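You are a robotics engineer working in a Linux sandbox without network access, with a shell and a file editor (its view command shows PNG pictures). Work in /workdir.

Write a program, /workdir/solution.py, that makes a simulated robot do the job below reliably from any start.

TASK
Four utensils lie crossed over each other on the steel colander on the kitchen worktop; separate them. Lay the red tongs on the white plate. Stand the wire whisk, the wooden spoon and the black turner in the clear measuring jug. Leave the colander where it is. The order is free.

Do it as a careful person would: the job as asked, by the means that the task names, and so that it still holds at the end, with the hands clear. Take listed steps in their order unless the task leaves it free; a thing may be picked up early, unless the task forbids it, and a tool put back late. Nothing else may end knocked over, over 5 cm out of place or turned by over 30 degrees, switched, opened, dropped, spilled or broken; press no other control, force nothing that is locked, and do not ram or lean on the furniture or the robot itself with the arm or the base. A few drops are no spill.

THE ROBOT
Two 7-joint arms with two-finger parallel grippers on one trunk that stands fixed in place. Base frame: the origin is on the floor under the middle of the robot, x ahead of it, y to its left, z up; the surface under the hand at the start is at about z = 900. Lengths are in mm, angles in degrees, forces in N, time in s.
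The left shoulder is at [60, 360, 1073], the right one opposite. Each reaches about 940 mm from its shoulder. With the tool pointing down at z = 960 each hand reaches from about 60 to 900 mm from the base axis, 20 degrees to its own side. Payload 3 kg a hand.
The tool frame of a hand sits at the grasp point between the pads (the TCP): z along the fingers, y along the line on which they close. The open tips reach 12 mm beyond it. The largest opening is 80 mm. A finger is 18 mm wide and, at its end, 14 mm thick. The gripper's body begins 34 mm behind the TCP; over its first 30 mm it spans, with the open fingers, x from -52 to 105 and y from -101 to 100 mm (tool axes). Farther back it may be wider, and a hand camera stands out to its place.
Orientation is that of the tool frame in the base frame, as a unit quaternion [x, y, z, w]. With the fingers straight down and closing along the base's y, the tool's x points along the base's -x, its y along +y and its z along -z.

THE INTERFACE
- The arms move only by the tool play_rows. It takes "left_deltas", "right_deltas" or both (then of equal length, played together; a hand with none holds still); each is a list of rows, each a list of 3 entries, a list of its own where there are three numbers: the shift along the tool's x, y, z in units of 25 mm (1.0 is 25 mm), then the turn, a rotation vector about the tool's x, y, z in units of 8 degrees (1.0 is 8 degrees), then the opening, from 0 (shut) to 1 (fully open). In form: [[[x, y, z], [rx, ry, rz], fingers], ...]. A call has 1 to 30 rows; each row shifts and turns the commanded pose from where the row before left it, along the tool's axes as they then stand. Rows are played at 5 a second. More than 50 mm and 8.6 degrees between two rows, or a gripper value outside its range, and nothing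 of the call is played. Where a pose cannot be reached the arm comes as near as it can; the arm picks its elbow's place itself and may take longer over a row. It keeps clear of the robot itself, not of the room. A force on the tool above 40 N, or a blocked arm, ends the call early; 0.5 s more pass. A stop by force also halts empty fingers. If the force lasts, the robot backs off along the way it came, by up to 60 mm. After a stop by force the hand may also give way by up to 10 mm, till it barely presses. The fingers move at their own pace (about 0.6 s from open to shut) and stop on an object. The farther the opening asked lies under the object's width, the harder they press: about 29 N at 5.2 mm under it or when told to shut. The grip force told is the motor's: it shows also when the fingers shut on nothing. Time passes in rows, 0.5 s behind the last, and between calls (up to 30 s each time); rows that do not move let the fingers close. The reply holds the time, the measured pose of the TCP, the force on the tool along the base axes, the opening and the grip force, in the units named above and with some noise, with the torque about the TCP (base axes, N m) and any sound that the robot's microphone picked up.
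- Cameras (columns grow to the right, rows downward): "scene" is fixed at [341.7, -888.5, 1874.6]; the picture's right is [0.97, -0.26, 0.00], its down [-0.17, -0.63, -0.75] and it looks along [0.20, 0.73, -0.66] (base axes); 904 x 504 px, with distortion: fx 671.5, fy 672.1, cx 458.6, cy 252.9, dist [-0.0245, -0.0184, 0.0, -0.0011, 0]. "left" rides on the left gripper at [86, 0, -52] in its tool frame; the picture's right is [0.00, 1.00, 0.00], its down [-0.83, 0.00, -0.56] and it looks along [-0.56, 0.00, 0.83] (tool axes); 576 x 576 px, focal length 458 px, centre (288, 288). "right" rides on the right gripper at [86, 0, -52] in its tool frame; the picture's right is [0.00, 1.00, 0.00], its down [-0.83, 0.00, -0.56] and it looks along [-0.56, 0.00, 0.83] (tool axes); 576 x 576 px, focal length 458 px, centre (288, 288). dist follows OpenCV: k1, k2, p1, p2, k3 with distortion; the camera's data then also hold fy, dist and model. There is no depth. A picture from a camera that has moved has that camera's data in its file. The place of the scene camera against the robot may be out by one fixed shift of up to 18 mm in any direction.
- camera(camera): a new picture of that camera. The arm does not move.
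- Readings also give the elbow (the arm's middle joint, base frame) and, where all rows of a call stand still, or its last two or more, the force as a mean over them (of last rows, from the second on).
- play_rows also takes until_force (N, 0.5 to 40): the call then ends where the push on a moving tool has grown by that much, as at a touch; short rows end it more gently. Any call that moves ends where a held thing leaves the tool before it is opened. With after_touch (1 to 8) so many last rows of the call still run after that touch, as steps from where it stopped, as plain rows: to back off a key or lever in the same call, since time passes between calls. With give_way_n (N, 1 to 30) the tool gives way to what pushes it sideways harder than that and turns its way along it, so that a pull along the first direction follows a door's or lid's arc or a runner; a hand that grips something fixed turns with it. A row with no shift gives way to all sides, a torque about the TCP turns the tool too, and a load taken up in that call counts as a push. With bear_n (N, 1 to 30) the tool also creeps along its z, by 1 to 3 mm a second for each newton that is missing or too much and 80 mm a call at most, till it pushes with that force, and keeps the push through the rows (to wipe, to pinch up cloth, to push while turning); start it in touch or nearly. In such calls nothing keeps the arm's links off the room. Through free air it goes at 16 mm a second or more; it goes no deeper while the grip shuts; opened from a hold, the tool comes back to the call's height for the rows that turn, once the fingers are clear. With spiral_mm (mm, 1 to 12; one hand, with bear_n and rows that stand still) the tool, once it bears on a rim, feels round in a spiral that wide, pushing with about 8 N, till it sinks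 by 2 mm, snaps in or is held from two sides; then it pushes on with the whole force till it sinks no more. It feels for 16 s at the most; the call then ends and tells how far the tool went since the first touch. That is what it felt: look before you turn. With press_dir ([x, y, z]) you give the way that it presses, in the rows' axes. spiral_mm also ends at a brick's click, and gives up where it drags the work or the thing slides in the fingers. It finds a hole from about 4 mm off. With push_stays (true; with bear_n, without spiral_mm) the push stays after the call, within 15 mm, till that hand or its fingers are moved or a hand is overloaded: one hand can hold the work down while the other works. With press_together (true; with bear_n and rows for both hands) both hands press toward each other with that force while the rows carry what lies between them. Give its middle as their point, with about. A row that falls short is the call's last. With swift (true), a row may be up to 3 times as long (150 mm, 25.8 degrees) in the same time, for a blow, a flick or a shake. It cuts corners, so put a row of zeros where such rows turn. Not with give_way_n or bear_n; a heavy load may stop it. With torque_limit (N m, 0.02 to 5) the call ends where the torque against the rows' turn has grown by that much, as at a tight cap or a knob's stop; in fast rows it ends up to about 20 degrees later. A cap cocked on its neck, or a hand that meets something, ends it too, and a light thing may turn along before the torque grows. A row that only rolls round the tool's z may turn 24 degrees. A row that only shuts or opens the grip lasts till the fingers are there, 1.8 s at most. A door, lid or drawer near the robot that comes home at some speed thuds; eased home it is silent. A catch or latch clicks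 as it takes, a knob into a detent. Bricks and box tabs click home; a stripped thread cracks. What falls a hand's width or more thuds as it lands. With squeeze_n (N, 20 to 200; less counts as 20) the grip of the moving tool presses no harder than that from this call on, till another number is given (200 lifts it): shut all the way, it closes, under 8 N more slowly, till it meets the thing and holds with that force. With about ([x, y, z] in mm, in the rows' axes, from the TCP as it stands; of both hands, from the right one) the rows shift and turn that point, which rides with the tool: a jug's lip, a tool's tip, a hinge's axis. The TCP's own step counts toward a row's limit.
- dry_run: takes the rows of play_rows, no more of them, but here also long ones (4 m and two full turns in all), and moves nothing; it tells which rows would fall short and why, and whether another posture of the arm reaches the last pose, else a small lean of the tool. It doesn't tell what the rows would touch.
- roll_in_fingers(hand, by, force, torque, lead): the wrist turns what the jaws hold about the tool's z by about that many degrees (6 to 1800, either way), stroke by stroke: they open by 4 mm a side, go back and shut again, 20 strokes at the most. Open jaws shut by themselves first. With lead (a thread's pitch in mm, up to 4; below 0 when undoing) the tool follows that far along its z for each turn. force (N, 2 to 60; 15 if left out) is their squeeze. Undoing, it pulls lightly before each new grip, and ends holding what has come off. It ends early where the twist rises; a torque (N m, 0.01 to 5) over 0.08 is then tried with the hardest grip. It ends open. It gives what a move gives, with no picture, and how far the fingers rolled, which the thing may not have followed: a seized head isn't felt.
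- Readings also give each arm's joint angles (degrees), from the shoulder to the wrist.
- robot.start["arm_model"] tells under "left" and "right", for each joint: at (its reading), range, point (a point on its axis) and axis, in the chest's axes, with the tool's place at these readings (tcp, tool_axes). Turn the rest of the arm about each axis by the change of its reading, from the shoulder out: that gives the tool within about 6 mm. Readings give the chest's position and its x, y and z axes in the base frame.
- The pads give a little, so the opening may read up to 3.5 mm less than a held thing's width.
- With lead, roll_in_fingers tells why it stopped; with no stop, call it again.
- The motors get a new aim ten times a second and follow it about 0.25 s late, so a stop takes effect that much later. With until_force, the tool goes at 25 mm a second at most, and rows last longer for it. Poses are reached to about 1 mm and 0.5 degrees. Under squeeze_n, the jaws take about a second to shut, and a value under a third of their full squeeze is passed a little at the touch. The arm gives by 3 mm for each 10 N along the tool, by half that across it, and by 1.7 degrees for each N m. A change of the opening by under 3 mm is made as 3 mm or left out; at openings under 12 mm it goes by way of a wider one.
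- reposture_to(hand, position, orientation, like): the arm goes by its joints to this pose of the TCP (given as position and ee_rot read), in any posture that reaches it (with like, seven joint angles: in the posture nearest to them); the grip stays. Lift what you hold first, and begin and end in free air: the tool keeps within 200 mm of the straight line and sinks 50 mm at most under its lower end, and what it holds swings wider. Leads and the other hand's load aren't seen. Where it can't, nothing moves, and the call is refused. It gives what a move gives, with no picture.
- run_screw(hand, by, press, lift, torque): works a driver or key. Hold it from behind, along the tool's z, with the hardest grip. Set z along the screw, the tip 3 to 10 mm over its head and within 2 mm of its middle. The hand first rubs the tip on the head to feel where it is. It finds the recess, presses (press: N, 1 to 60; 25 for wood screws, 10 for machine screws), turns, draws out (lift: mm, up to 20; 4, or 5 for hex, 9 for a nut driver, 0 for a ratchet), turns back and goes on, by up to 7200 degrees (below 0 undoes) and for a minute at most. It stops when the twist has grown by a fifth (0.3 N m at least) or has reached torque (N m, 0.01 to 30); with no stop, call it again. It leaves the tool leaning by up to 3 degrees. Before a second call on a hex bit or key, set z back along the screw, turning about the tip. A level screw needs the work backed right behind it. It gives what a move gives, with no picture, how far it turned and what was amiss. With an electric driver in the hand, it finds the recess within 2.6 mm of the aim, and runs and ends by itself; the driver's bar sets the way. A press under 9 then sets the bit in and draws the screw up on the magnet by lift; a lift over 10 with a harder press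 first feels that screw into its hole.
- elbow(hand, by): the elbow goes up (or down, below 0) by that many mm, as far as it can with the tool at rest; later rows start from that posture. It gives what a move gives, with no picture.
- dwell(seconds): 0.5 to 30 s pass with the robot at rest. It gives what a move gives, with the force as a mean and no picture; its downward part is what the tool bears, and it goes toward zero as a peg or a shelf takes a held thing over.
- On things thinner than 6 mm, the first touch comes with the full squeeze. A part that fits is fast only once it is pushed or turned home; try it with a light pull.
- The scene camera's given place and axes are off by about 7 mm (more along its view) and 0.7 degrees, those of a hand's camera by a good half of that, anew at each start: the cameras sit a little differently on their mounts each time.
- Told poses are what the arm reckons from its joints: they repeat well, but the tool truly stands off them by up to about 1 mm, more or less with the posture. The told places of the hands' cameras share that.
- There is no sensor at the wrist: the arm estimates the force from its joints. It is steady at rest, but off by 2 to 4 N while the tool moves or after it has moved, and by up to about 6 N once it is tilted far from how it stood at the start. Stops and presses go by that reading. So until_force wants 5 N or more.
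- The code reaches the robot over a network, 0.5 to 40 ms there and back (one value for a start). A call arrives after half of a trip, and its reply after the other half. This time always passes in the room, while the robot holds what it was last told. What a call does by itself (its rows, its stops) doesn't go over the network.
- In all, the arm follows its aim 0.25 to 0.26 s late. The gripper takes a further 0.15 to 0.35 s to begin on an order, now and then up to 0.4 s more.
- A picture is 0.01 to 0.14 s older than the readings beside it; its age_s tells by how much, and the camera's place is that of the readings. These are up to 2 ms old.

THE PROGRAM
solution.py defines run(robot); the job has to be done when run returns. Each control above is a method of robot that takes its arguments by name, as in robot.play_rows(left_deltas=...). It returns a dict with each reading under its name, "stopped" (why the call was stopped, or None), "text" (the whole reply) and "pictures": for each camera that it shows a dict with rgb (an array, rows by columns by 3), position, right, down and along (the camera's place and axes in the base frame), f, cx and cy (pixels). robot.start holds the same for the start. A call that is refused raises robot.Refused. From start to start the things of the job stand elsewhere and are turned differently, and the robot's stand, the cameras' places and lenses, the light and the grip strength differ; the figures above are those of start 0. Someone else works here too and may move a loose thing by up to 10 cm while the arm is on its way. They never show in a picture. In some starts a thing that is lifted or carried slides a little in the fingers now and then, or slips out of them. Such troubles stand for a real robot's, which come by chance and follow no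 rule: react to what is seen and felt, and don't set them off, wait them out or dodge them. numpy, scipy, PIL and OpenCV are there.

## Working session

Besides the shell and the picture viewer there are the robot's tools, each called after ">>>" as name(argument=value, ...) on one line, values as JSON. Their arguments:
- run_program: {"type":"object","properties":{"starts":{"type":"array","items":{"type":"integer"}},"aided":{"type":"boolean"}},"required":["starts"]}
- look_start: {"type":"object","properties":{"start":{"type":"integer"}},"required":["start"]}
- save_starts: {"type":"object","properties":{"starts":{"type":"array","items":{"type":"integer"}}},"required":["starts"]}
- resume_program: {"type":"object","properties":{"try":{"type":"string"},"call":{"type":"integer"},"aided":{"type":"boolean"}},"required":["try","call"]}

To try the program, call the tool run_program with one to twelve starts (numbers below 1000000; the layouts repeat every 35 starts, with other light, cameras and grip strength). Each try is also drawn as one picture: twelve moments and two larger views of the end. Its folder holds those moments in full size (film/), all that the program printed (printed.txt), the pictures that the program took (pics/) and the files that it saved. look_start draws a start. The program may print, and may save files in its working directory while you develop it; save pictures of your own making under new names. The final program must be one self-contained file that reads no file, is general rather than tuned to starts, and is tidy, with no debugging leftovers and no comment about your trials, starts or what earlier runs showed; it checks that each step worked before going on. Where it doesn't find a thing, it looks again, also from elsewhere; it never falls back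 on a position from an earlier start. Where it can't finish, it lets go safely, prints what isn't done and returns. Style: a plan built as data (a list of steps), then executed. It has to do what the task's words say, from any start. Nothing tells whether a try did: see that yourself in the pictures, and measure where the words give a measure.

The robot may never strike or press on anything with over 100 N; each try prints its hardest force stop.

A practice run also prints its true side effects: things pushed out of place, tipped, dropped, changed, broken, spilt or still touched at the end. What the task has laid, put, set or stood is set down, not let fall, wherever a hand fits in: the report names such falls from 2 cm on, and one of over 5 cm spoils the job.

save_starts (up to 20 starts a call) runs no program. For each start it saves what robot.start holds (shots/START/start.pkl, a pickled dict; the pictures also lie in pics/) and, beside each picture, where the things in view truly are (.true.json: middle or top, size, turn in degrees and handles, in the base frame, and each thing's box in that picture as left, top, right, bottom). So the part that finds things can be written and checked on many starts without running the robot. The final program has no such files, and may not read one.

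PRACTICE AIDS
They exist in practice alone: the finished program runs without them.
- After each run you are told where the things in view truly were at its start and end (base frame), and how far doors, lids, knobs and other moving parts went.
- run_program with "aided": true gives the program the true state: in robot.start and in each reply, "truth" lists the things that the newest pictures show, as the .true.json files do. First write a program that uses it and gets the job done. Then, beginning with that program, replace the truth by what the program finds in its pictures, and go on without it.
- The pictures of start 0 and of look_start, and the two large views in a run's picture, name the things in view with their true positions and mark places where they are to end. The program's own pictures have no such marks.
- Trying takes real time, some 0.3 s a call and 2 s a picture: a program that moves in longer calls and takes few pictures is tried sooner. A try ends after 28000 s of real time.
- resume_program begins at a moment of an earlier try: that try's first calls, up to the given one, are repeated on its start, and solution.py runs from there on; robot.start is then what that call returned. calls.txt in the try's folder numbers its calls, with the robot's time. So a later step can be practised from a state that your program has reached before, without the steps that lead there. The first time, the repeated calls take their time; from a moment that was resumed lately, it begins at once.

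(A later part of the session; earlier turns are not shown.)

```bash
cd /workdir; ls; wc -l src/*.py dev/*.py *.py; cat src/p0_head.py src/p1_arm.py src/p2_things.py
```

```text
build.py
dev
lib.py
mont.py
o1.txt
o2.txt
pics
runs
shots
solution.py
src
start0
t1.py
t2.py
t3.py
tab.py
tab2.py
v
    76 src/p0_head.py
   122 src/p1_arm.py
    79 src/p2_things.py
   141 src/p3_world.py
   315 src/p4_plan.py
    66 src/p5_rig.py
    26 dev/cam.py
    45 dev/kin.py
    31 dev/truth.py
    43 dev/x2.py
    54 dev/x3.py
     7 build.py
   799 lib.py
    15 mont.py
   798 solution.py
    24 t1.py
    22 t2.py
    25 t3.py
    11 tab.py
    18 tab2.py
  2717 total
"""Clear four utensils off a colander: the tongs onto the plate, the others into the measuring jug.

Lengths are in mm and angles in degrees.  Poses are 4 x 4 matrices in the robot's base frame.
"""
from dataclasses import dataclass, field
from functools import cache

import cv2
import numpy as np
from scipy.optimize import least_squares, minimize
from scipy.spatial.transform import Rotation

HANDS = ("left", "right")
UP = np.array([0.0, 0.0, 1.0])


class Trouble(Exception):
    """A step did not work out; the message says why."""


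# ---------------------------------------------------------------------------------- geometry

def unit(v):
    return v / np.maximum(np.linalg.norm(v, axis=-1, keepdims=True), 1e-9)


def dot(a, b):
    return np.einsum("...i,...i->...", a, b)


def heading(angle):
    a = np.radians(angle)
    return np.stack([np.cos(a), np.sin(a), np.zeros_like(a)], -1)


def turn(axes, *angles):
    """Rotation matrices from Euler angles, which may be arrays."""
    angles = np.stack(np.broadcast_arrays(*angles), -1).astype(float)
    flat = Rotation.from_euler(axes, angles.reshape(-1, len(axes)), degrees=True).as_matrix()
    return flat.reshape(angles.shape[:-1] + (3, 3))


def pose(position=(0, 0, 0), rotation=np.eye(3)):
    position = np.asarray(position, float)
    out = np.zeros(np.broadcast_shapes(position.shape[:-1], rotation.shape[:-2]) + (4, 4))
    out[..., :3, :3], out[..., :3, 3], out[..., 3, 3] = rotation, position, 1
    return out


def inverse(poses):
    back = np.swapaxes(poses[..., :3, :3], -1, -2)
    return pose(-(back @ poses[..., :3, 3:])[..., 0], back)


def apply(poses, points):
    """Points (n, 3) carried by poses (..., 4, 4): (..., n, 3)."""
    return points @ np.swapaxes(poses[..., :3, :3], -1, -2) + poses[..., None, :3, 3]


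def shifted(poses, offset):
    return pose(poses[..., :3, 3] + offset, poses[..., :3, :3])


def angle_between(a, b):
    return np.degrees(np.arccos(np.clip(dot(unit(a), unit(b)), -1, 1)))


def grid(*axes):
    """All combinations of the values along the axes, one flat array for each axis."""
    return [a.ravel() for a in np.meshgrid(*axes, indexing="ij")]


def beads(start, end, radius, count):
    """A row of balls (x, y, z, radius)."""
    return [(*p, radius) for p in np.linspace(start, end, count)]


# ---------------------------------------------------------------------------------- the arms

UPPER_ARM, FOREARM, ELBOW_OFFSET, WRIST_OFFSET, TOOL_LENGTH = 316.0, 384.0, 82.5, 88.0, 207.0
LINKS = [(0, 0, 0), (0, 0, -1), (0, UPPER_ARM, 1), (ELBOW_OFFSET, 0, 1),      # offset, length, sine of the twist
         (-ELBOW_OFFSET, FOREARM, -1), (0, 0, 1), (WRIST_OFFSET, 0, 1)]
FLANGE = pose((0, 0, TOOL_LENGTH), turn("z", 180))
JOINT_SENSE = {"left": np.array([-1, 1, -1, -1, -1, -1, -1]), "right": np.array([1, 1, 1, -1, 1, -1, 1])}
JOINT_ZERO = np.array([0, 0, 0, 0, 0, 180, 0])

# Balls that cover each link, in that link's frame.
LINK_BALLS = [
    beads((0, 0, -290), (0, 0, -120), 75, 3) + [(0, -70, 0, 62)],
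    [(0, 0, 0, 66), (0, 0, 70, 62), (0, -110, 0, 62), (0, -180, 0, 62)],
    [(0, 0, -80, 62), (40, 25, -35, 60), (82, 55, 0, 58)],
    [(0, 0, 0, 60), (0, 0, 55, 58), (-45, 45, 25, 60), (-82, 95, 0, 62)],
    [(0, 0, -230, 62), (0, 25, -185, 58), (0, 60, -145, 42), (0, 82, -105, 36), (0, 88, -60, 38),
     (0, 78, 0, 54), (0, 35, 0, 54)],
    [(0, 0, 5, 54), (45, 5, 0, 54), (88, 38, 0, 52), (88, -15, 0, 52)],
    [(0, 0, 80, 50)] + beads((0, -55, 82), (0, 55, 82), 34, 2),
]
# The gripper's body, the block on its back and the camera on its stalk, in the tool frame.
HAND_BALLS = np.array(
    beads((0, -86, -52), (0, 86, -52), 20, 11) + beads((0, -76, -80), (0, 76, -80), 33, 6)
    + beads((-40, 0, -66), (-40, 0, -92), 20, 2) + [(90, 0, -56, 25)] + beads((68, 0, -70), (42, 0, -88), 13, 3))


def finger_balls(opening):
    side = [(x, y, z, r) for x in (-3, 3) for y, z, r in ((7, 5, 8), (8, -6, 9), (12, -18, 11), (15, -29, 12))]
    return np.array([(x, s * (opening / 2 + y), z, r) for s in (-1, 1) for x, y, z, r in side])


class Arm:
    """Kinematics of one arm.  Joint angles are as the robot reads them, and may come in batches."""

    def __init__(self, hand, start):
        model = start["arm_model"][hand]
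        self.hand = hand
        self.sense = JOINT_SENSE[hand]
        self.shoulder = np.add(start["chest position"], model["point"][0])
        self.low, self.high = np.array(model["range"], float).T

    def frames(self, joints):
        """The frames of the seven links and of the tool."""
        q = np.radians(np.asarray(joints, float) * self.sense + JOINT_ZERO)
        cos, sin = np.cos(q), np.sin(q)
        out = np.empty(q.shape[:-1] + (8, 4, 4))
        last = pose(self.shoulder)
        for i, (offset, length, twist) in enumerate(LINKS):
            step = np.zeros(q.shape[:-1] + (4, 4))
            across, along = (2, 1) if twist else (1, 2)
            step[..., 0, 0], step[..., 0, 1], step[..., 0, 3], step[..., 3, 3] = cos[..., i], -sin[..., i], offset, 1
            step[..., across, 0], step[..., across, 1] = (twist or 1) * sin[..., i], (twist or 1) * cos[..., i]
            step[..., along, 2], step[..., along, 3] = -twist or 1, (-twist or 1) * length
            last = out[..., i, :, :] = last @ step
        out[..., 7, :, :] = last @ FLANGE
        return out

    def tool(self, joints):
        return self.frames(joints)[..., 7, :, :]

    def balls(self, joints):
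        """The centres of the links' balls, and the tool's pose."""
        frames = self.frames(joints)
        parts = [apply(frames[..., i, :, :], np.array(b, float)[:, :3]) for i, b in enumerate(LINK_BALLS)]
        return np.concatenate(parts, -2), frames[..., 7, :, :]

    def slack(self, joints):
        """How far the nearest joint is from its stop."""
        return np.minimum(joints - self.low, self.high - joints).min(-1)

    def postures(self, tools, step=6.0, slack=7.0):
        """Postures that reach the tool poses, swept over the last joint: (index of the pose, joints)."""
        index, last = grid(np.arange(len(tools)), np.arange(self.low[6] + slack, self.high[6] - slack, step))
        flange = (tools @ inverse(FLANGE))[index]
        q7 = np.radians(last * self.sense[6])[:, None]
        x6, y6 = np.cos(q7) * flange[:, :3, 0] - np.sin(q7) * flange[:, :3, 1], -flange[:, :3, 2]
        reach = flange[:, :3, 3] - WRIST_OFFSET * x6 - self.shoulder
        l1, l2 = np.hypot(UPPER_ARM, ELBOW_OFFSET), np.hypot(FOREARM, ELBOW_OFFSET)
        stretched = np.arctan2(ELBOW_OFFSET, UPPER_ARM) + np.arctan2(ELBOW_OFFSET, FOREARM)
        found = []
        with np.errstate(invalid="ignore"):
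            q4 = -stretched - np.arccos((dot(reach, reach) - l1 ** 2 - l2 ** 2) / (2 * l1 * l2))
            s4, c4 = np.sin(q4)[:, None], np.cos(q4)[:, None]
            side = UPPER_ARM * s4 + ELBOW_OFFSET * (c4 - 1)
            ahead = UPPER_ARM * c4 - ELBOW_OFFSET * s4 + FOREARM
            rx, ry = dot(reach, x6), dot(reach, y6)
            for wrist in (1, -1):
                q6 = np.arctan2(rx, ry) + wrist * np.arccos(ahead[:, 0] / np.hypot(rx, ry))
                s6, c6 = np.sin(q6)[:, None], np.cos(q6)[:, None]
                y4, x5 = s6 * x6 + c6 * y6, c6 * x6 - s6 * y6
                x4 = (reach - ahead * y4) / side
                z4 = np.cross(x4, y4)
                q5 = np.arctan2(-dot(x5, z4), dot(x5, x4))
                x3, z3 = c4 * x4 - s4 * y4, s4 * x4 + c4 * y4
                for k in (1, -1):
                    q = np.stack([np.arctan2(k * z3[:, 1], k * z3[:, 0]), k * np.arccos(z3[:, 2]),
                                  np.arctan2(-k * z4[:, 2], -k * x3[:, 2]), q4, q5, q6, q7[:, 0]], -1)
                    q = ((np.degrees(q) - JOINT_ZERO) * self.sense - self.low) % 360 + self.low
                    good = (self.slack(q) >= slack) & (q[:, 3] > np.degrees(stretched) + slack)
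                    found.append((index[good], q[good]))
        return np.concatenate([f[0] for f in found]), np.concatenate([f[1] for f in found])

    def follow(self, joints, tools):
        """The posture that the least joint motion gives for nearby tool poses, and whether it gets there."""
        q = np.array(joints, float)
        for _ in range(10):
            frames = self.frames(q)
            tool = frames[..., 7, :, :]
            twist = np.cross(tool[..., :3, :3], tools[..., :3, :3], axis=-2).sum(-1) / 2
            error = np.concatenate([(tools[..., :3, 3] - tool[..., :3, 3]) / 300, twist], -1)
            if np.abs(error).max(initial=0) < 3e-4:
                break
            axes = frames[..., :7, :3, 2] * self.sense[:, None]
            lever = (tool[..., None, :3, 3] - frames[..., :7, :3, 3]) / 300
            jac = np.concatenate([np.cross(axes, lever), axes], -1)
            gram = np.swapaxes(jac, -1, -2) @ jac + 1e-3 * np.eye(6)
            change = np.degrees(jac @ np.linalg.solve(gram, error[..., None]))[..., 0]
            change /= np.maximum(np.abs(change).max(-1, keepdims=True) / 12, 1)
            q = np.clip(q + change, self.low + 1, self.high - 1)
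        return q, np.abs(error).max(-1) < 4e-3


# ---------------------------------------------------------------------------------- the things

TOP = 900.0                                     # height of the worktop
WORKTOP = (-592.0, -595.0)                      # its front edge (x) and its edge at the hob (y)
# Kitchen frame: origin under the corner of the back wall and the side panel, x into the wall, y into the panel.
FURNITURE = np.array([
    [(-600, -3000, 0), (500, 0, TOP)], [(-650, -3000, 0), (500, 0, 885)],         # worktop, knobs below it
    [(-610, -1100, 0), (500, -592, TOP + 6)],                                     # hob
    [(-4, -3000, 0), (500, 1500, 3000)], [(-3000, -3000, 0), (500, -1500, 3000)],  # walls
    [(-604, -2, 0), (500, 1500, 3000)], [(-658, 18, 0), (500, 1500, 3000)],       # side panel, fridge
    [(-700, 52, 0), (-600, 98, 1300)],                                            # fridge handles
    [(-334, -3000, 1387), (500, 0, 3000)], [(-380, -3000, 1425), (500, 0, 3000)],  # cupboard and hood, microwave
    [(-450, -3000, 1650), (500, -560, 3000)], [(-3000, -3000, 0), (500, 1500, 760)]], float)

RIM_RADIUS, RIM_HEIGHT = 118.0, 1025.0          # the colander; its ears lie along its own x
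COLANDER_WALL = np.array([(0, 922), (48, 922), (82, 946), (103, 980), (111, 1022), (RIM_RADIUS - 2, 1023)], float)
COLANDER_EARS = np.array([b for s in (-1, 1) for b in beads((145 * s, -26, 1021), (145 * s, 26, 1021), 5, 7)
                          + beads((120 * s, -30, 1021), (140 * s, -30, 1021), 5, 3)
                          + beads((120 * s, 30, 1021), (140 * s, 30, 1021), 5, 3)])
JUG_FOOT, JUG_MOUTH, JUG_FLOOR, JUG_RIM = 49.5, 59.5, 905.0, 1045.0       # its handle lies along its own x
JUG_WALL = np.array([(0, JUG_FLOOR - 2), (JUG_FOOT - 1, JUG_FLOOR - 2), (JUG_MOUTH - 1, JUG_RIM - 2)])
JUG_HANDLE = np.array(beads((68, 0, 1032), (94, 0, 1028), 11, 3) + beads((96, 0, 1010), (96, 0, 935), 11, 5)
                      + [(-64, 0, 1038, 8)])
PLATE_RADIUS, PLATE_RIM = 112.0, 924.0
PLATE_WALL = np.array([(0, 906), (70, 906), (PLATE_RADIUS - 2, PLATE_RIM - 2)])


@dataclass
class Utensil:
    """In a utensil's frame x runs from the handle's end to the head, and z is up when it lies flat."""
    length: float
    balance: float          # where its weight acts
    slope: float            # by how much the head stands up on a flat top
    is_round: bool          # whether the fingers may come from any side
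    balls: np.ndarray
    grips: list             # places for the fingers: (x, z, width)


def tongs_balls(spread):
    arms = [b for s in (-1, 1) for z in (-5, 5) for b in beads((40, 6 * s, z), (226, s * (4 + 0.77 * spread), z), 6, 14)]
    heads = [b for s in (-1, 1) for z in (-7, 7)
             for b in beads((238, s * (4 + 0.82 * spread), z), (278, s * (4 + spread), z), 8, 4)]
    return np.array([(8, 0, 0, 9), (25, 0, -7, 10), (25, 0, 7, 10)] + arms + heads)


UTENSILS = {
    "tongs": Utensil(287, 130, 0, False, tongs_balls(28), [(x, 0, 10 + 0.21 * x) for x in range(55, 216, 10)]),
    "whisk": Utensil(
        293, 130, 4.7, True,
        np.array([(4, 0, 0, 5)] + beads((17, 0, 0), (112, 0, 0), 10.5, 9)
                 + [(x, 0, 0, r) for x, r in ((126, 9), (140, 11), (155, 14), (172, 18), (190, 22), (212, 26), (235, 29),
                                              (252, 29), (272, 21))]),
        [(x, 0, 20) for x in range(28, 109, 10)]
        + [(x, 0, w) for x, w in ((175, 37), (190, 44), (202, 48), (215, 52), (230, 56), (245, 58))]),
    "spoon": Utensil(
        299, 165, 0.5, True,
        np.array(beads((6, 0, 0), (214, 0, 0), 6.5, 22)
                 + [(x, y * w, 2, 8) for x, w in ((228, 8), (243, 14), (258, 16), (274, 14), (289, 5)) for y in (-1, 0, 1)]),
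        [(x, 0, 12) for x in range(21, 205, 10)] + [(258, 1, 48)]),
    "turner": Utensil(
        327, 150, 1.0, False,
        np.array([b for y in (-4, 4) for b in beads((9, y, 0), (117, y, 2), 7.5, 10)]
                 + beads((128, 0, 4), (190, 0, 6), 5, 8) + beads((199, 0, 5), (226, 0, -2), 5, 4)
                 + [(x, y * w, -5, 6) for x, w in ((238, 20), (252, 32), (270, 32), (288, 32), (305, 32), (321, 30))
                    for y in (-1, -0.5, 0, 0.5, 1)]),
        [(x, 1, 21) for x in range(22, 115, 10)] + [(x, 5, 9.5) for x in range(141, 215, 10)]),
}


@dataclass
class Layout:
    """Where things are known to be."""
    kitchen: np.ndarray = None
    colander: np.ndarray = None
    jug: np.ndarray = None
    plate: np.ndarray = None
    utensils: dict = field(default_factory=dict)
```

```bash
cd /workdir; cat src/p3_world.py src/p5_rig.py
```

```text
# ---------------------------------------------------------------------------------- clearances

FAR = 60.0                                      # gaps are not measured beyond this
LINK_RADII = np.array([b[3] for link in LINK_BALLS for b in link], float)
LINK_OF_BALL = np.array([i for i, link in enumerate(LINK_BALLS) for _ in link])
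LINK_SPARE = 6.0                                # the links keep this much more room than the hand


def ball_gap(points, balls):
    """Distance of points (..., 3) from a set of balls."""
    centre = balls[:, :3].mean(0)
    flat, own = points.reshape(-1, 3) - centre, balls[:, :3] - centre
    gap = np.linalg.norm(flat, axis=1) - (np.linalg.norm(own, axis=1) + balls[:, 3]).max()
    near = gap < FAR + 70
    square = dot(flat[near], flat[near])[:, None] - 2 * flat[near] @ own.T + dot(own, own)
    gap[near] = (np.sqrt(np.maximum(square, 0)) - balls[:, 3]).min(1)
    return gap.reshape(points.shape[:-1])


def vessel_gap(points, centre, wall):
    """Distance of points from a thin round vessel whose wall is given as (radius, height) corners."""
    r, z = np.hypot(points[..., 0] - centre[0], points[..., 1] - centre[1]), points[..., 2]
    gap = np.maximum(r - wall[:, 0].max(), z - wall[:, 1].max())
    near = gap < FAR + 70
    spot = np.stack([r[near], z[near]], -1)[:, None] - wall[:-1]
    run = np.diff(wall, axis=0)
    share = np.clip(dot(spot, run) / dot(run, run), 0, 1)
    gap[near] = np.linalg.norm(spot - share[..., None] * run, axis=-1).min(1)
    return gap - 2


def placed(balls, at):
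    return np.column_stack([apply(at, balls[:, :3]), balls[:, 3]])


@dataclass
class Obstacles:
    """What a moving arm and its load must keep clear of."""
    kitchen: np.ndarray
    vessels: list = field(default_factory=list)      # (centre, wall)
    clusters: list = field(default_factory=list)     # arrays of balls

    def gap(self, points, radii):
        """The least gap of each set of balls (..., n, 3)."""
        local = ((points - self.kitchen[:3, 3]) @ self.kitchen[:3, :3]).astype(np.float32)
        x, y, z = (np.ascontiguousarray(local[..., i]) for i in range(3))
        gap = np.full(points.shape[:-1], np.inf, np.float32)
        for low, high in FURNITURE.astype(np.float32):
            out = [np.maximum(np.maximum(a - v, v - b), 0) for v, a, b in zip((x, y, z), low, high)]
            np.minimum(gap, out[0] ** 2 + out[1] ** 2 + out[2] ** 2, out=gap)
        gap = np.sqrt(gap)
        for centre, wall in self.vessels:
            gap = np.minimum(gap, vessel_gap(points, centre, wall))
        for balls in self.clusters:
            gap = np.minimum(gap, ball_gap(points, balls))
        return np.minimum((gap - radii).min(-1), FAR)

    def gap_at(self, poses, balls):
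        return self.gap(apply(poses, balls[:, :3]), balls[:, 3])


def hand_balls(opening):
    return np.concatenate([HAND_BALLS, finger_balls(opening)])


def link_gap(arm, joints, obstacles, carried):
    """The least gap of the links from the obstacles and from the carried balls (tool frame)."""
    links, tools = arm.balls(joints)
    moving = LINK_OF_BALL >= 2
    gap = obstacles.gap(links[..., moving, :], LINK_RADII[moving] + LINK_SPARE)
    far_back = LINK_OF_BALL <= 4
    seen_from_tool = (links[..., far_back, :] - tools[..., None, :3, 3]) @ tools[..., :3, :3]
    return np.minimum(gap, (ball_gap(seen_from_tool, carried) - LINK_RADII[far_back]).min(-1))


def full_gap(arm, joints, obstacles, carried):
    return np.minimum(link_gap(arm, joints, obstacles, carried), obstacles.gap_at(arm.tool(joints), carried))


# ---------------------------------------------------------------------------------- paths

JOINT_WEIGHT = np.array([1.0, 1.0, 0.8, 0.8, 0.5, 0.5, 0.35])


def joint_distance(a, b):
    return np.linalg.norm((a - b) * JOINT_WEIGHT, axis=-1)


def joint_line(a, b):
    return np.linspace(a, b, int(joint_distance(a, b) / 0.7) + 2)


def find_path(arm, start, goal, free, rng, rounds=500):
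    """Corners of a joint path on which free(joints) holds: two trees grown together, then cut short."""
    def reach(a, b):
        line = joint_line(a, b)[1:]
        good = free(line)
        return (b, True) if good.all() else (line[max(good.argmin() - 2, 0)] if good[:3].all() else None, False)

    def grow(tree, target, longest):
        near = int(joint_distance(np.array([node for node, _ in tree]), target).argmin())
        share = min(1.0, longest / max(joint_distance(tree[near][0], target), 1e-6))
        node, whole = reach(tree[near][0], tree[near][0] + share * (target - tree[near][0]))
        if node is not None:
            tree.append((node, near))
        return node, whole and share == 1

    def branch(tree):
        nodes, i = [], len(tree) - 1
        while i >= 0:
            nodes.append(tree[i][0])
            i = tree[i][1]
        return nodes

    if reach(start, goal)[1]:
        return [start, goal]
    trees = [(start, -1)], [(goal, -1)]
    for k in range(rounds):
        spread = rng.uniform(4, 15 + 50 * k / rounds) / JOINT_WEIGHT
        targets = np.clip(start + rng.random((40, 1)) * (goal - start) + rng.normal(size=(40, 7)) * spread,
                          arm.low + 6, arm.high - 6)
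        node, _ = grow(trees[k % 2], targets[free(targets).argmax()], 30)
        if node is not None and grow(trees[1 - k % 2], node, np.inf)[1]:
            break
    else:
        return None
    path = branch(trees[0])[::-1] + branch(trees[1])[1:]
    for _ in range(60):
        if len(path) < 3:
            break
        i, j = np.sort(rng.choice(len(path) - 1, 2, replace=False))
        a, b = (path[n] + rng.random() * (path[n + 1] - path[n]) for n in (i, j))
        if reach(a, b)[1]:
            path[i + 1:j + 1] = [a, b]
    corners = [path[0]]
    while len(path) > 1:
        path = path[next((j for j in range(len(path) - 1, 1, -1) if reach(path[0], path[j])[1]), 1):]
        corners.append(path[0])
    return corners


# ---------------------------------------------------------------------------------- driving the robot

class Rig:
    """The robot: its latest readings, and moves that report what went wrong."""

    def __init__(self, robot):
        self.robot, self.now = robot, robot.start
        self.arms = {hand: Arm(hand, robot.start) for hand in HANDS}
        self.asked = {hand: 80.0 for hand in HANDS}         # the opening that each hand is told to keep
        self.mounts = {}
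        for hand in HANDS:
            picture = robot.start["pictures"][hand]
            axes = np.column_stack([picture["right"], picture["down"], picture["along"]])
            self.mounts[hand] = inverse(self.tool(hand)) @ pose(picture["position"], axes)

    def joints(self, hand):
        return np.array(self.now[hand + "_joint angles"], float)

    def tool(self, hand):
        return pose(self.now[hand + "_position"], Rotation.from_quat(self.now[hand + "_ee_rot"]).as_matrix())

    def width(self, hand):
        return self.now[hand + "_grip_width"]

    def body(self, hand, joints=None):
        """Balls round a whole arm, with some room to spare."""
        links, tool = self.arms[hand].balls(self.joints(hand) if joints is None else joints)
        return np.concatenate([np.column_stack([links, LINK_RADII]), placed(hand_balls(80), tool)]) + [0, 0, 0, 15]

    def play(self, hand, rows, **options):
        for first in range(0, len(rows), 30):
            self.now = self.robot.play_rows(**{hand + "_deltas": rows[first:first + 30]}, **options)
            if self.now["stopped"]:
                break
        return self.now["stopped"]

    def glide(self, hand, target, speed=70.0, **options):
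        """Move the tool in a straight line; gives the reason if it was stopped on the way."""
        start = self.tool(hand)
        shift = target[:3, 3] - start[:3, 3]
        twist = Rotation.from_matrix(start[:3, :3].T @ target[:3, :3]).as_rotvec()
        count = int(max(np.linalg.norm(shift) * 5 / speed, np.degrees(np.linalg.norm(twist)) / 5)) + 1
        rows = [[(Rotation.from_rotvec(-twist * i / count).apply(shift @ start[:3, :3]) / count / 25).tolist(),
                 (np.degrees(twist) / count / 8).tolist(), self.asked[hand] / 80] for i in range(count)]
        return self.play(hand, rows, **options)

    def fingers(self, hand, *openings):
        self.asked[hand] = openings[-1]
        self.play(hand, [[[0, 0, 0], [0, 0, 0], w / 80] for w in (*openings, openings[-1])])

    def swing(self, hand, corners):
        """Follow a joint path; gives the reason if it was stopped on the way."""
        for a, b in zip(corners, corners[1:]):
            for joints in np.linspace(a, b, int(joint_distance(a, b) / 35) + 2)[1:]:
                tool = self.arms[hand].tool(joints)
                try:
                    self.now = self.robot.reposture_to(
                        hand=hand, position=tool[:3, 3].tolist(), like=joints.tolist(),
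                        orientation=Rotation.from_matrix(tool[:3, :3]).as_quat().tolist())
                except self.robot.Refused as refusal:
                    return f"refused: {refusal}"
                if self.now["stopped"]:
                    return self.now["stopped"]
        return None
```

```bash
cd /workdir; cat src/p4_plan.py
```

```text
# ---------------------------------------------------------------------------------- choosing grasps and places

APPROACH = 50.0             # straight run of the hand along its fingers, to and from a utensil
FINGER_PLAY = 24.0          # how much wider than the utensil the fingers open
LINK_MARGIN = 4.0
STANDING_GRIP = 185.0       # held at least this far from its handle's end, a utensil reaches the jug's floor
REGRASP_COST = 5.0
DOWNWARD = np.diag([-1.0, 1.0, -1.0])


@dataclass
class Grasp:
    in_hand: np.ndarray     # the utensil's pose in the tool frame
    width: float
    cost: float = 0.0
    kind: tuple = ()        # grasps of one kind allow much the same places

    @property
    def opening(self):
        return min(4 * np.ceil((self.width + FINGER_PLAY) / 4), 80.0)

    @property
    def along(self):
        return inverse(self.in_hand)[0, 3]


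@dataclass
class Visit:
    """A straight way in, a grasp or release at tool, and a straight way out."""
    hand: str
    grasp: Grasp
    entry: np.ndarray       # joints at which the way in begins
    tool: np.ndarray
    leave: np.ndarray       # tool pose at which the way out ends
    exit: np.ndarray        # joints there
    cost: float


@dataclass
class Places:
    """Poses at which a utensil may be let go, with their costs; it is lowered onto them by rise."""
    where: str
    poses: np.ndarray
    cost: np.ndarray
    rise: float


def surroundings(layout, without=(), extra=()):
    """The obstacles of a layout, leaving out the things named."""
    vessels = {"colander": COLANDER_WALL, "jug": JUG_WALL, "plate": PLATE_WALL}
    vessels = [(getattr(layout, name)[:2, 3], wall) for name, wall in vessels.items() if name not in without]
    clusters = [placed(COLANDER_EARS, layout.colander), placed(JUG_HANDLE, layout.jug), *extra]
    clusters += [placed(UTENSILS[name].balls, at) for name, at in layout.utensils.items() if name not in without]
    return Obstacles(layout.kitchen, vessels, clusters)


def held_balls(name, grasp):
    return placed(tongs_balls(8) if name == "tongs" else UTENSILS[name].balls, grasp.in_hand)


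def backed(tools, distance):
    return shifted(tools, -distance * tools[..., :3, 2])


def shortfall(gap, enough):
    """0 for a gap that is enough, rising to 1 for none."""
    return np.clip(1 - gap / enough, 0, None) ** 2


def cheapest(group, cost):
    """The index of the cheapest entry in each group."""
    order = np.lexsort((cost, group))
    return order[np.unique(group[order], return_index=True)[1]]


@cache
def grasps_of(name):
    """Every way to close the fingers across the utensil without the hand's body meeting it."""
    utensil, found = UTENSILS[name], []
    for x, z, width in utensil.grips:
        flat = not utensil.is_round or (name == "spoon" and width > 20)
        rolls = np.arange(-50, 51, 10) if flat else np.arange(-80, 81, 10)
        pitch, roll, flip, shallow = grid(np.arange(-60, 61, 10), rolls, (0, 180), (0, 3, 6))
        rotation = turn("XY", roll, pitch) @ DOWNWARD @ turn("z", flip)
        in_hand = inverse(pose([x, 0, z] - shallow[:, None] * rotation[:, :, 2], rotation))
        body = (ball_gap(apply(in_hand, utensil.balls[:, :3]), HAND_BALLS) - utensil.balls[:, 3]).min(1)
        cost = (((x - utensil.balance) / 100) ** 2 + (pitch / 65) ** 2 + (shallow / 7) ** 2
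                + (roll / (25 if flat else 60)) ** 2 + shortfall(body, 10) + 2 * (flat and utensil.is_round))
        found += [Grasp(in_hand[i], width, cost[i], (x // 25, pitch[i], flip[i], roll[i] // 20 * flat))
                  for i in np.flatnonzero(body > 1)]
    return found


def work_postures(arm, tools, entries, leaves, obstacles, carried):
    """Postures in which the arm can run entry - tool - leave: (index, entry joints, exit joints, cost)."""
    index, joints = arm.postures(tools, step=4.0, slack=6.0)
    gap = link_gap(arm, joints, obstacles, carried)
    slack, ends = arm.slack(joints), np.stack([joints, joints])
    for side, targets in enumerate((entries, leaves)):
        for share in (0.5, 1.0):
            good = gap > LINK_MARGIN
            index, joints, gap, slack, ends = index[good], joints[good], gap[good], slack[good], ends[:, good]
            target = shifted(tools[index], share * (targets[index, :3, 3] - tools[index, :3, 3]))
            q, there = arm.follow(ends[side], target)
            smooth = there & (np.abs(q - ends[side]).max(1) < 25) & (q[:, 3] > 32) & (arm.slack(q) > 4)
            gap = np.where(smooth, np.minimum(gap, link_gap(arm, q, obstacles, carried)), 0)
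            slack, ends[side] = np.minimum(slack, arm.slack(q)), q
    cost = 2 * shortfall(gap, 36) + 1.5 * shortfall(slack, 30) + 1.5 * shortfall(joints[:, 3] - 27, 30)
    cost += 0.7 * shortfall(np.abs(joints[:, 5]), 20) + shortfall(100 - np.abs(joints[:, 0]), 40)
    good = gap > LINK_MARGIN
    return index[good], ends[0, good], ends[1, good], cost[good]


def pick_options(arm, name, at, obstacles, enough=40, least=0.0):
    """Visits that take the utensil, at least so far from its end; the best of each kind, cheapest first."""
    grasps = [g for g in grasps_of(name) if g.kind[0] * 25 + 25 > least and g.along >= least - 6]
    tools = at @ inverse(np.array([g.in_hand for g in grasps]))
    wrist = backed(tools, TOOL_LENGTH)[:, :3, 3]
    chosen = np.flatnonzero((tools[:, 2, 2] < -0.1) & (np.linalg.norm(wrist - arm.shoulder, axis=1) < 810)
                            & (obstacles.gap(backed(tools, TOOL_LENGTH + 38)[:, None, :3, 3], 52) > LINK_MARGIN))
    openings, gap = np.array([grasps[i].opening for i in chosen]), np.full(len(chosen), FAR)
    for distance in (0, 15, APPROACH):
        for opening in np.unique(openings[gap > 0.5]):
            some = np.flatnonzero((openings == opening) & (gap > 0.5))
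            gap[some] = np.minimum(gap[some], obstacles.gap_at(backed(tools[chosen[some]], distance),
                                                               hand_balls(opening)) - distance / 6)
    chosen, gap = chosen[gap > 0.5], gap[gap > 0.5]
    cost = np.array([grasps[i].cost for i in chosen]) + 1.5 * shortfall(gap, 8)
    inward = unit((arm.shoulder - at[:3, 3]) * [1, 1, 0])
    best, waiting = {}, list(np.argsort(cost))
    while waiting and len(best) < enough:
        batch, waiting = np.array(waiting[:120]), waiting[120:]
        some = tools[chosen[batch]]
        leaves = shifted(some, 42 * UP + 10 * inward)
        index, entry, out, strain = work_postures(arm, some, backed(some, APPROACH), leaves, obstacles, HAND_BALLS)
        for i in cheapest(index, strain):
            grasp, total = grasps[chosen[batch[index[i]]]], cost[batch[index[i]]] + strain[i]
            if grasp.kind not in best or total < best[grasp.kind].cost:
                best[grasp.kind] = Visit(arm.hand, grasp, entry[i], some[index[i]], leaves[index[i]], out[i], total)
        waiting = [i for i in waiting if grasps[chosen[i]].kind not in best or cost[i] + 0.3 < best[grasps[chosen[i]].kind].cost]
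    return sorted(best.values(), key=lambda v: v.cost)


def resting(name, poses, height):
    """The poses, raised or lowered till the utensil's lowest point is at that height."""
    balls = UTENSILS[name].balls
    lowest = (apply(poses, balls[:, :3])[..., 2] - balls[:, 3]).min(-1)
    return shifted(poses, (height - lowest)[..., None] * UP)


@cache
def leaning_poses(name):
    """Poses in a jug at the origin: the handle's end on the floor, the shaft just short of the rim."""
    balls = UTENSILS[name].balls
    spin, lane, lean, foot = grid(np.arange(0, 360, 30), np.arange(-33, 34, 11), np.arange(12, 37), np.arange(-42, 13, 2))
    keep = (np.hypot(foot + np.tan(np.radians(lean)) * (JUG_RIM - JUG_FLOOR), lane) - JUG_MOUTH + 18) ** 2 < 18 ** 2
    spin, lane, lean, foot = (a[keep & (np.hypot(foot, lane) < JUG_FOOT - 5)] for a in (spin, lane, lean, foot))
    poses = resting(name, pose(np.stack([foot, lane, 0 * foot], -1), turn("YX", lean - 90, spin)), JUG_FLOOR + 2)
    gaps = vessel_gap(apply(poses, balls[:, :3]), (0, 0), JUG_WALL[1:]) - balls[:, 3]
    good = np.flatnonzero(gaps.min(1) > 2.5)
    rim_gap = gaps[:, balls[:, 0] > 100].min(1)
    cost = ((35 - lean) / 14) ** 2 + (rim_gap / 12) ** 2 + 0.5 * shortfall(gaps.min(1), 7)
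    best = good[cheapest((spin * 1000 + lane * 10 + (foot > -15))[good], cost[good])]
    return poses[best], cost[best]


def settled(name, jug, ways):
    """How a utensil comes to rest in the jug when it leans these ways."""
    return resting(name, pose(jug[:3, 3] - 40 * heading(ways), turn("ZY", ways, 34 - 90)), JUG_FLOOR)


def lean_way(jug, poses):
    """The bearing at which leaning utensils cross the jug's rim."""
    at_rim = poses[..., :3, 3] + poses[..., :3, 0] * ((JUG_RIM - poses[..., 2, 3]) / poses[..., 2, 0])[..., None]
    return np.degrees(np.arctan2(at_rim[..., 1] - jug[1, 3], at_rim[..., 0] - jug[0, 3]))


def clear_places(where, name, poses, cost, rise, obstacles, room):
    """Keep the places onto which the utensil can be lowered without meeting the obstacles."""
    gap = np.full(len(poses), FAR)
    for height in np.linspace(0, rise, 9):
        some = gap > room / 16
        gap[some] = np.minimum(gap[some], obstacles.gap_at(shifted(poses[some], height * UP), UTENSILS[name].balls))
    good = gap > room / 16
    return Places(where, poses[good], (cost + 3 * shortfall(gap, room))[good], rise)


def jug_places(name, layout, hindrance):
    """hindrance(ways): what leaning those ways costs the work still to come."""
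    poses, cost = leaning_poses(name)
    ways = pose(layout.jug[:3, 3], turn("z", np.arange(0, 360, 15)))
    poses, cost = (ways[:, None] @ poses).reshape(-1, 4, 4), np.tile(cost, len(ways))
    cost = cost + hindrance(lean_way(layout.jug, poses))
    return clear_places("jug", name, poses, cost, JUG_RIM - JUG_FLOOR + 20, surroundings(layout, (name, "jug")), 14)


def plate_places(layout):
    """The tongs lying across the plate, their middle over its middle."""
    way, along, across, roll = grid(np.arange(0, 360, 10), (-18, 0, 18), (-18, 0, 18), (-30, -15, 0, 15, 30))
    poses = (pose(layout.plate[:3, 3] + (PLATE_RIM + 16) * UP, turn("z", way))
             @ pose(np.stack([along - UTENSILS["tongs"].length / 2, across, 0 * way], -1), turn("x", roll)))
    cost = (along ** 2 + across ** 2) / 600 + (roll / 20) ** 2
    return clear_places("plate", "tongs", poses, cost, 70, surroundings(layout, ("tongs", "plate")), 20)


def spare_places(name, layout, arms):
    """Free spots to lay a utensil down for a new grasp, best with its head toward a shoulder at a handy distance."""
    utensil = UTENSILS[name]
    spins = np.arange(-90, 91, 30) if name == "whisk" else np.arange(-40, 41, 20)
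    x, y, way, spin = grid(np.arange(-500, -99, 50), np.arange(-1000, -99, 50), np.arange(0, 360, 20), spins)
    local = pose(np.stack([x, y, 0 * x], -1), turn("ZYX", way, -utensil.slope, spin)) @ pose((-utensil.length / 2, 0, 0))
    ends = apply(local, np.array([(0, 0, 0), (utensil.length, 0, 0)]))
    on_hob = (ends[..., 1] < WORKTOP[1] - 30).all(1) & (ends[..., 1] > -1070).all(1)
    good = (ends[..., 0] > WORKTOP[0] + 50).all(1) & (on_hob | (ends[..., 1] > WORKTOP[1] + 30).all(1))
    poses = resting(name, layout.kitchen @ local[good], TOP + 2 + 5 * on_hob[good])
    neck = apply(poses, np.array([(200.0, 0, 0)]))[:, 0]
    reach = [(neck - arm.shoulder) * [1, 1, 0] for arm in arms]
    cost = np.min([((np.linalg.norm(r, axis=1) - 620) / 130) ** 2 + (angle_between(-r, poses[:, :3, 0]) / 50) ** 2
                   for r in reach], 0) + 0.5 * on_hob[good] + (spin[good] / 35) ** 2 * (name != "whisk")
    obstacles = surroundings(layout, (name,))
    for height, radius in ((110, 105), (240, 105)):
        cost += 6 * shortfall(obstacles.gap((neck + height * UP - height / 2 * poses[:, :3, 0] * -1)[:, None], radius - 60), 60)
    lifted = shifted(poses, 45 * UP)
    good = (obstacles.gap_at(lifted, utensil.balls) > 30) & (cost < 8)
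    good &= np.linalg.norm((apply(poses, utensil.balls[:, :3]) - layout.plate[:3, 3])[..., :2], axis=-1).min(1) > PLATE_RADIUS + 25
    return Places("spare spot", poses[good], cost[good], 70)


def place_options(arm, name, grasp, places, obstacles, start, most=40):
    """Visits that set the held utensil down, cheapest first, counting the way from the joints start."""
    tools = places.poses @ inverse(grasp.in_hand)
    outward = unit((tools[:, :3, 3] - arm.shoulder) * [1, 1, 0])
    wrist = backed(tools, TOOL_LENGTH)[:, :3, 3]
    swing = np.arccos(np.clip(((arm.tool(start)[:3, :3] * tools[:, :3, :3]).sum((1, 2)) - 1) / 2, -1, 1))
    chosen = np.flatnonzero((tools[:, 2, 2] < 0.2) & (dot(tools[:, :3, 2], outward) > -0.6)
                            & (np.linalg.norm(wrist - arm.shoulder, axis=1) < 810))
    chosen = chosen[obstacles.gap(wrist[chosen, None], 55) > LINK_MARGIN]
    chosen = chosen[np.argsort((places.cost + 0.4 * swing)[chosen])[:900]]
    balls, gap = hand_balls(grasp.opening), np.full(len(chosen), FAR)
    spare = 0 if places.where == "spare spot" else 3
    for back, up in ((0, 0), (0.5, 0), (1, 0), (0, 0.2), (0, 0.4), (0, 0.7), (0, 1)):
        moved = shifted(backed(tools[chosen], back * APPROACH), up * places.rise * UP)
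        gap = np.minimum(gap, obstacles.gap_at(moved, balls) - 4 * (back + up > 0))
        chosen, gap = chosen[gap > spare], gap[gap > spare]
    cost = places.cost[chosen] + (2.5 * shortfall(gap, 22) if spare else shortfall(gap, 6))
    order = np.argsort(cost + 0.4 * swing[chosen])
    load, visits = np.concatenate([HAND_BALLS, held_balls(name, grasp)]), []
    for first in range(0, len(order), most):
        batch = order[first:first + most]
        if visits and cost[batch].min() + 1.5 > min(v.cost for v in visits):
            break
        some = tools[chosen[batch]]
        leaves = backed(some, APPROACH)
        index, entry, out, strain = work_postures(arm, some, shifted(some, places.rise * UP), leaves, obstacles, load)
        total = cost[batch][index] + strain + joint_distance(entry, start) / 80
        visits += [Visit(arm.hand, grasp, entry[i], some[index[i]], leaves[index[i]], out[i], total[i])
                   for i in cheapest(index, total)]
    return sorted(visits, key=lambda v: v.cost)


def hindrance_for(name, layout, arms, later):
    """The cost of standing this utensil a given way, for taking the later ones afterwards."""
    ways = np.arange(0, 360, 15.0)
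    standing = apply(settled(name, layout.jug, ways), UTENSILS[name].balls[:, :3])
    radii = UTENSILS[name].balls[:, 3]
    cost = np.zeros(len(ways))
    for other in later:
        obstacles, options = surroundings(layout, (name, other)), []
        for arm in arms.values():
            for least, extra in ((STANDING_GRIP, 0), (0, REGRASP_COST / 2)):
                for visit in pick_options(arm, other, layout.utensils[other], obstacles, 15, least):
                    links, tools = arm.balls(np.array([visit.entry, visit.exit]))
                    body = [np.column_stack([part, LINK_RADII + LINK_SPARE]) for part in links]
                    body += [placed(hand_balls(50), tool) for tool in (*tools, visit.tool)]
                    gap = (ball_gap(standing, np.concatenate(body)) - radii).min(1)
                    options.append(visit.cost + extra + 8 * shortfall(np.maximum(gap, -10), 45))
        if options:
            best = np.min(options, 0)
            cost += best - best.min()
    outward = layout.jug[:3, 3] * [1, 1, 0] - (arms["left"].shoulder + arms["right"].shoulder) * [0.5, 0.5, 0]
    cost += len(later) * (angle_between(heading(ways), outward) / 150) ** 2
    return lambda way: np.interp(way, ways, cost, period=360)


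def pairings(arms, name, picks, places, obstacles, budget=14):
    """(cost, pick, place) for the most promising picks, cheapest first."""
    found = []
    for count, pick in enumerate(sorted(picks, key=lambda v: v.cost)):
        if count >= (budget if found else 4 * budget) or (found and pick.cost + 1 > min(f[0] for f in found)):
            break
        found += [(pick.cost + place.cost, pick, place)
                  for place in place_options(arms[pick.hand], name, pick.grasp, places, obstacles, pick.exit)[:2]]
    return sorted(found, key=lambda f: f[0])


def goal_places(name, layout, arms, later):
    if name == "tongs":
        return plate_places(layout)
    return jug_places(name, layout, hindrance_for(name, layout, arms, later))


def transfers(arms, name, layout, goal, may_regrasp):
    """Ways to take the utensil to its goal, or else to a spare spot: (cost, pick, place, places), cheapest first."""
    obstacles, at = surroundings(layout, (name,)), layout.utensils[name]
    least = STANDING_GRIP if goal.where == "jug" else 0.0
    picks = [v for arm in arms.values() for v in pick_options(arm, name, at, obstacles, least=least)]
    found = [(*pair, goal) for pair in pairings(arms, name, picks, goal, obstacles)]
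    if not found or (may_regrasp and found[0][0] > goal.cost.min() + REGRASP_COST + 2):
        spots = spare_places(name, layout, arms.values())
        picks = [v for arm in arms.values() for v in pick_options(arm, name, at, obstacles, 15)]
        found += [(cost + REGRASP_COST + goal.cost.min(initial=0), pick, place, spots)
                  for cost, pick, place in pairings(arms, name, picks, spots, obstacles, 6)]
    return sorted(found, key=lambda f: f[0])
```

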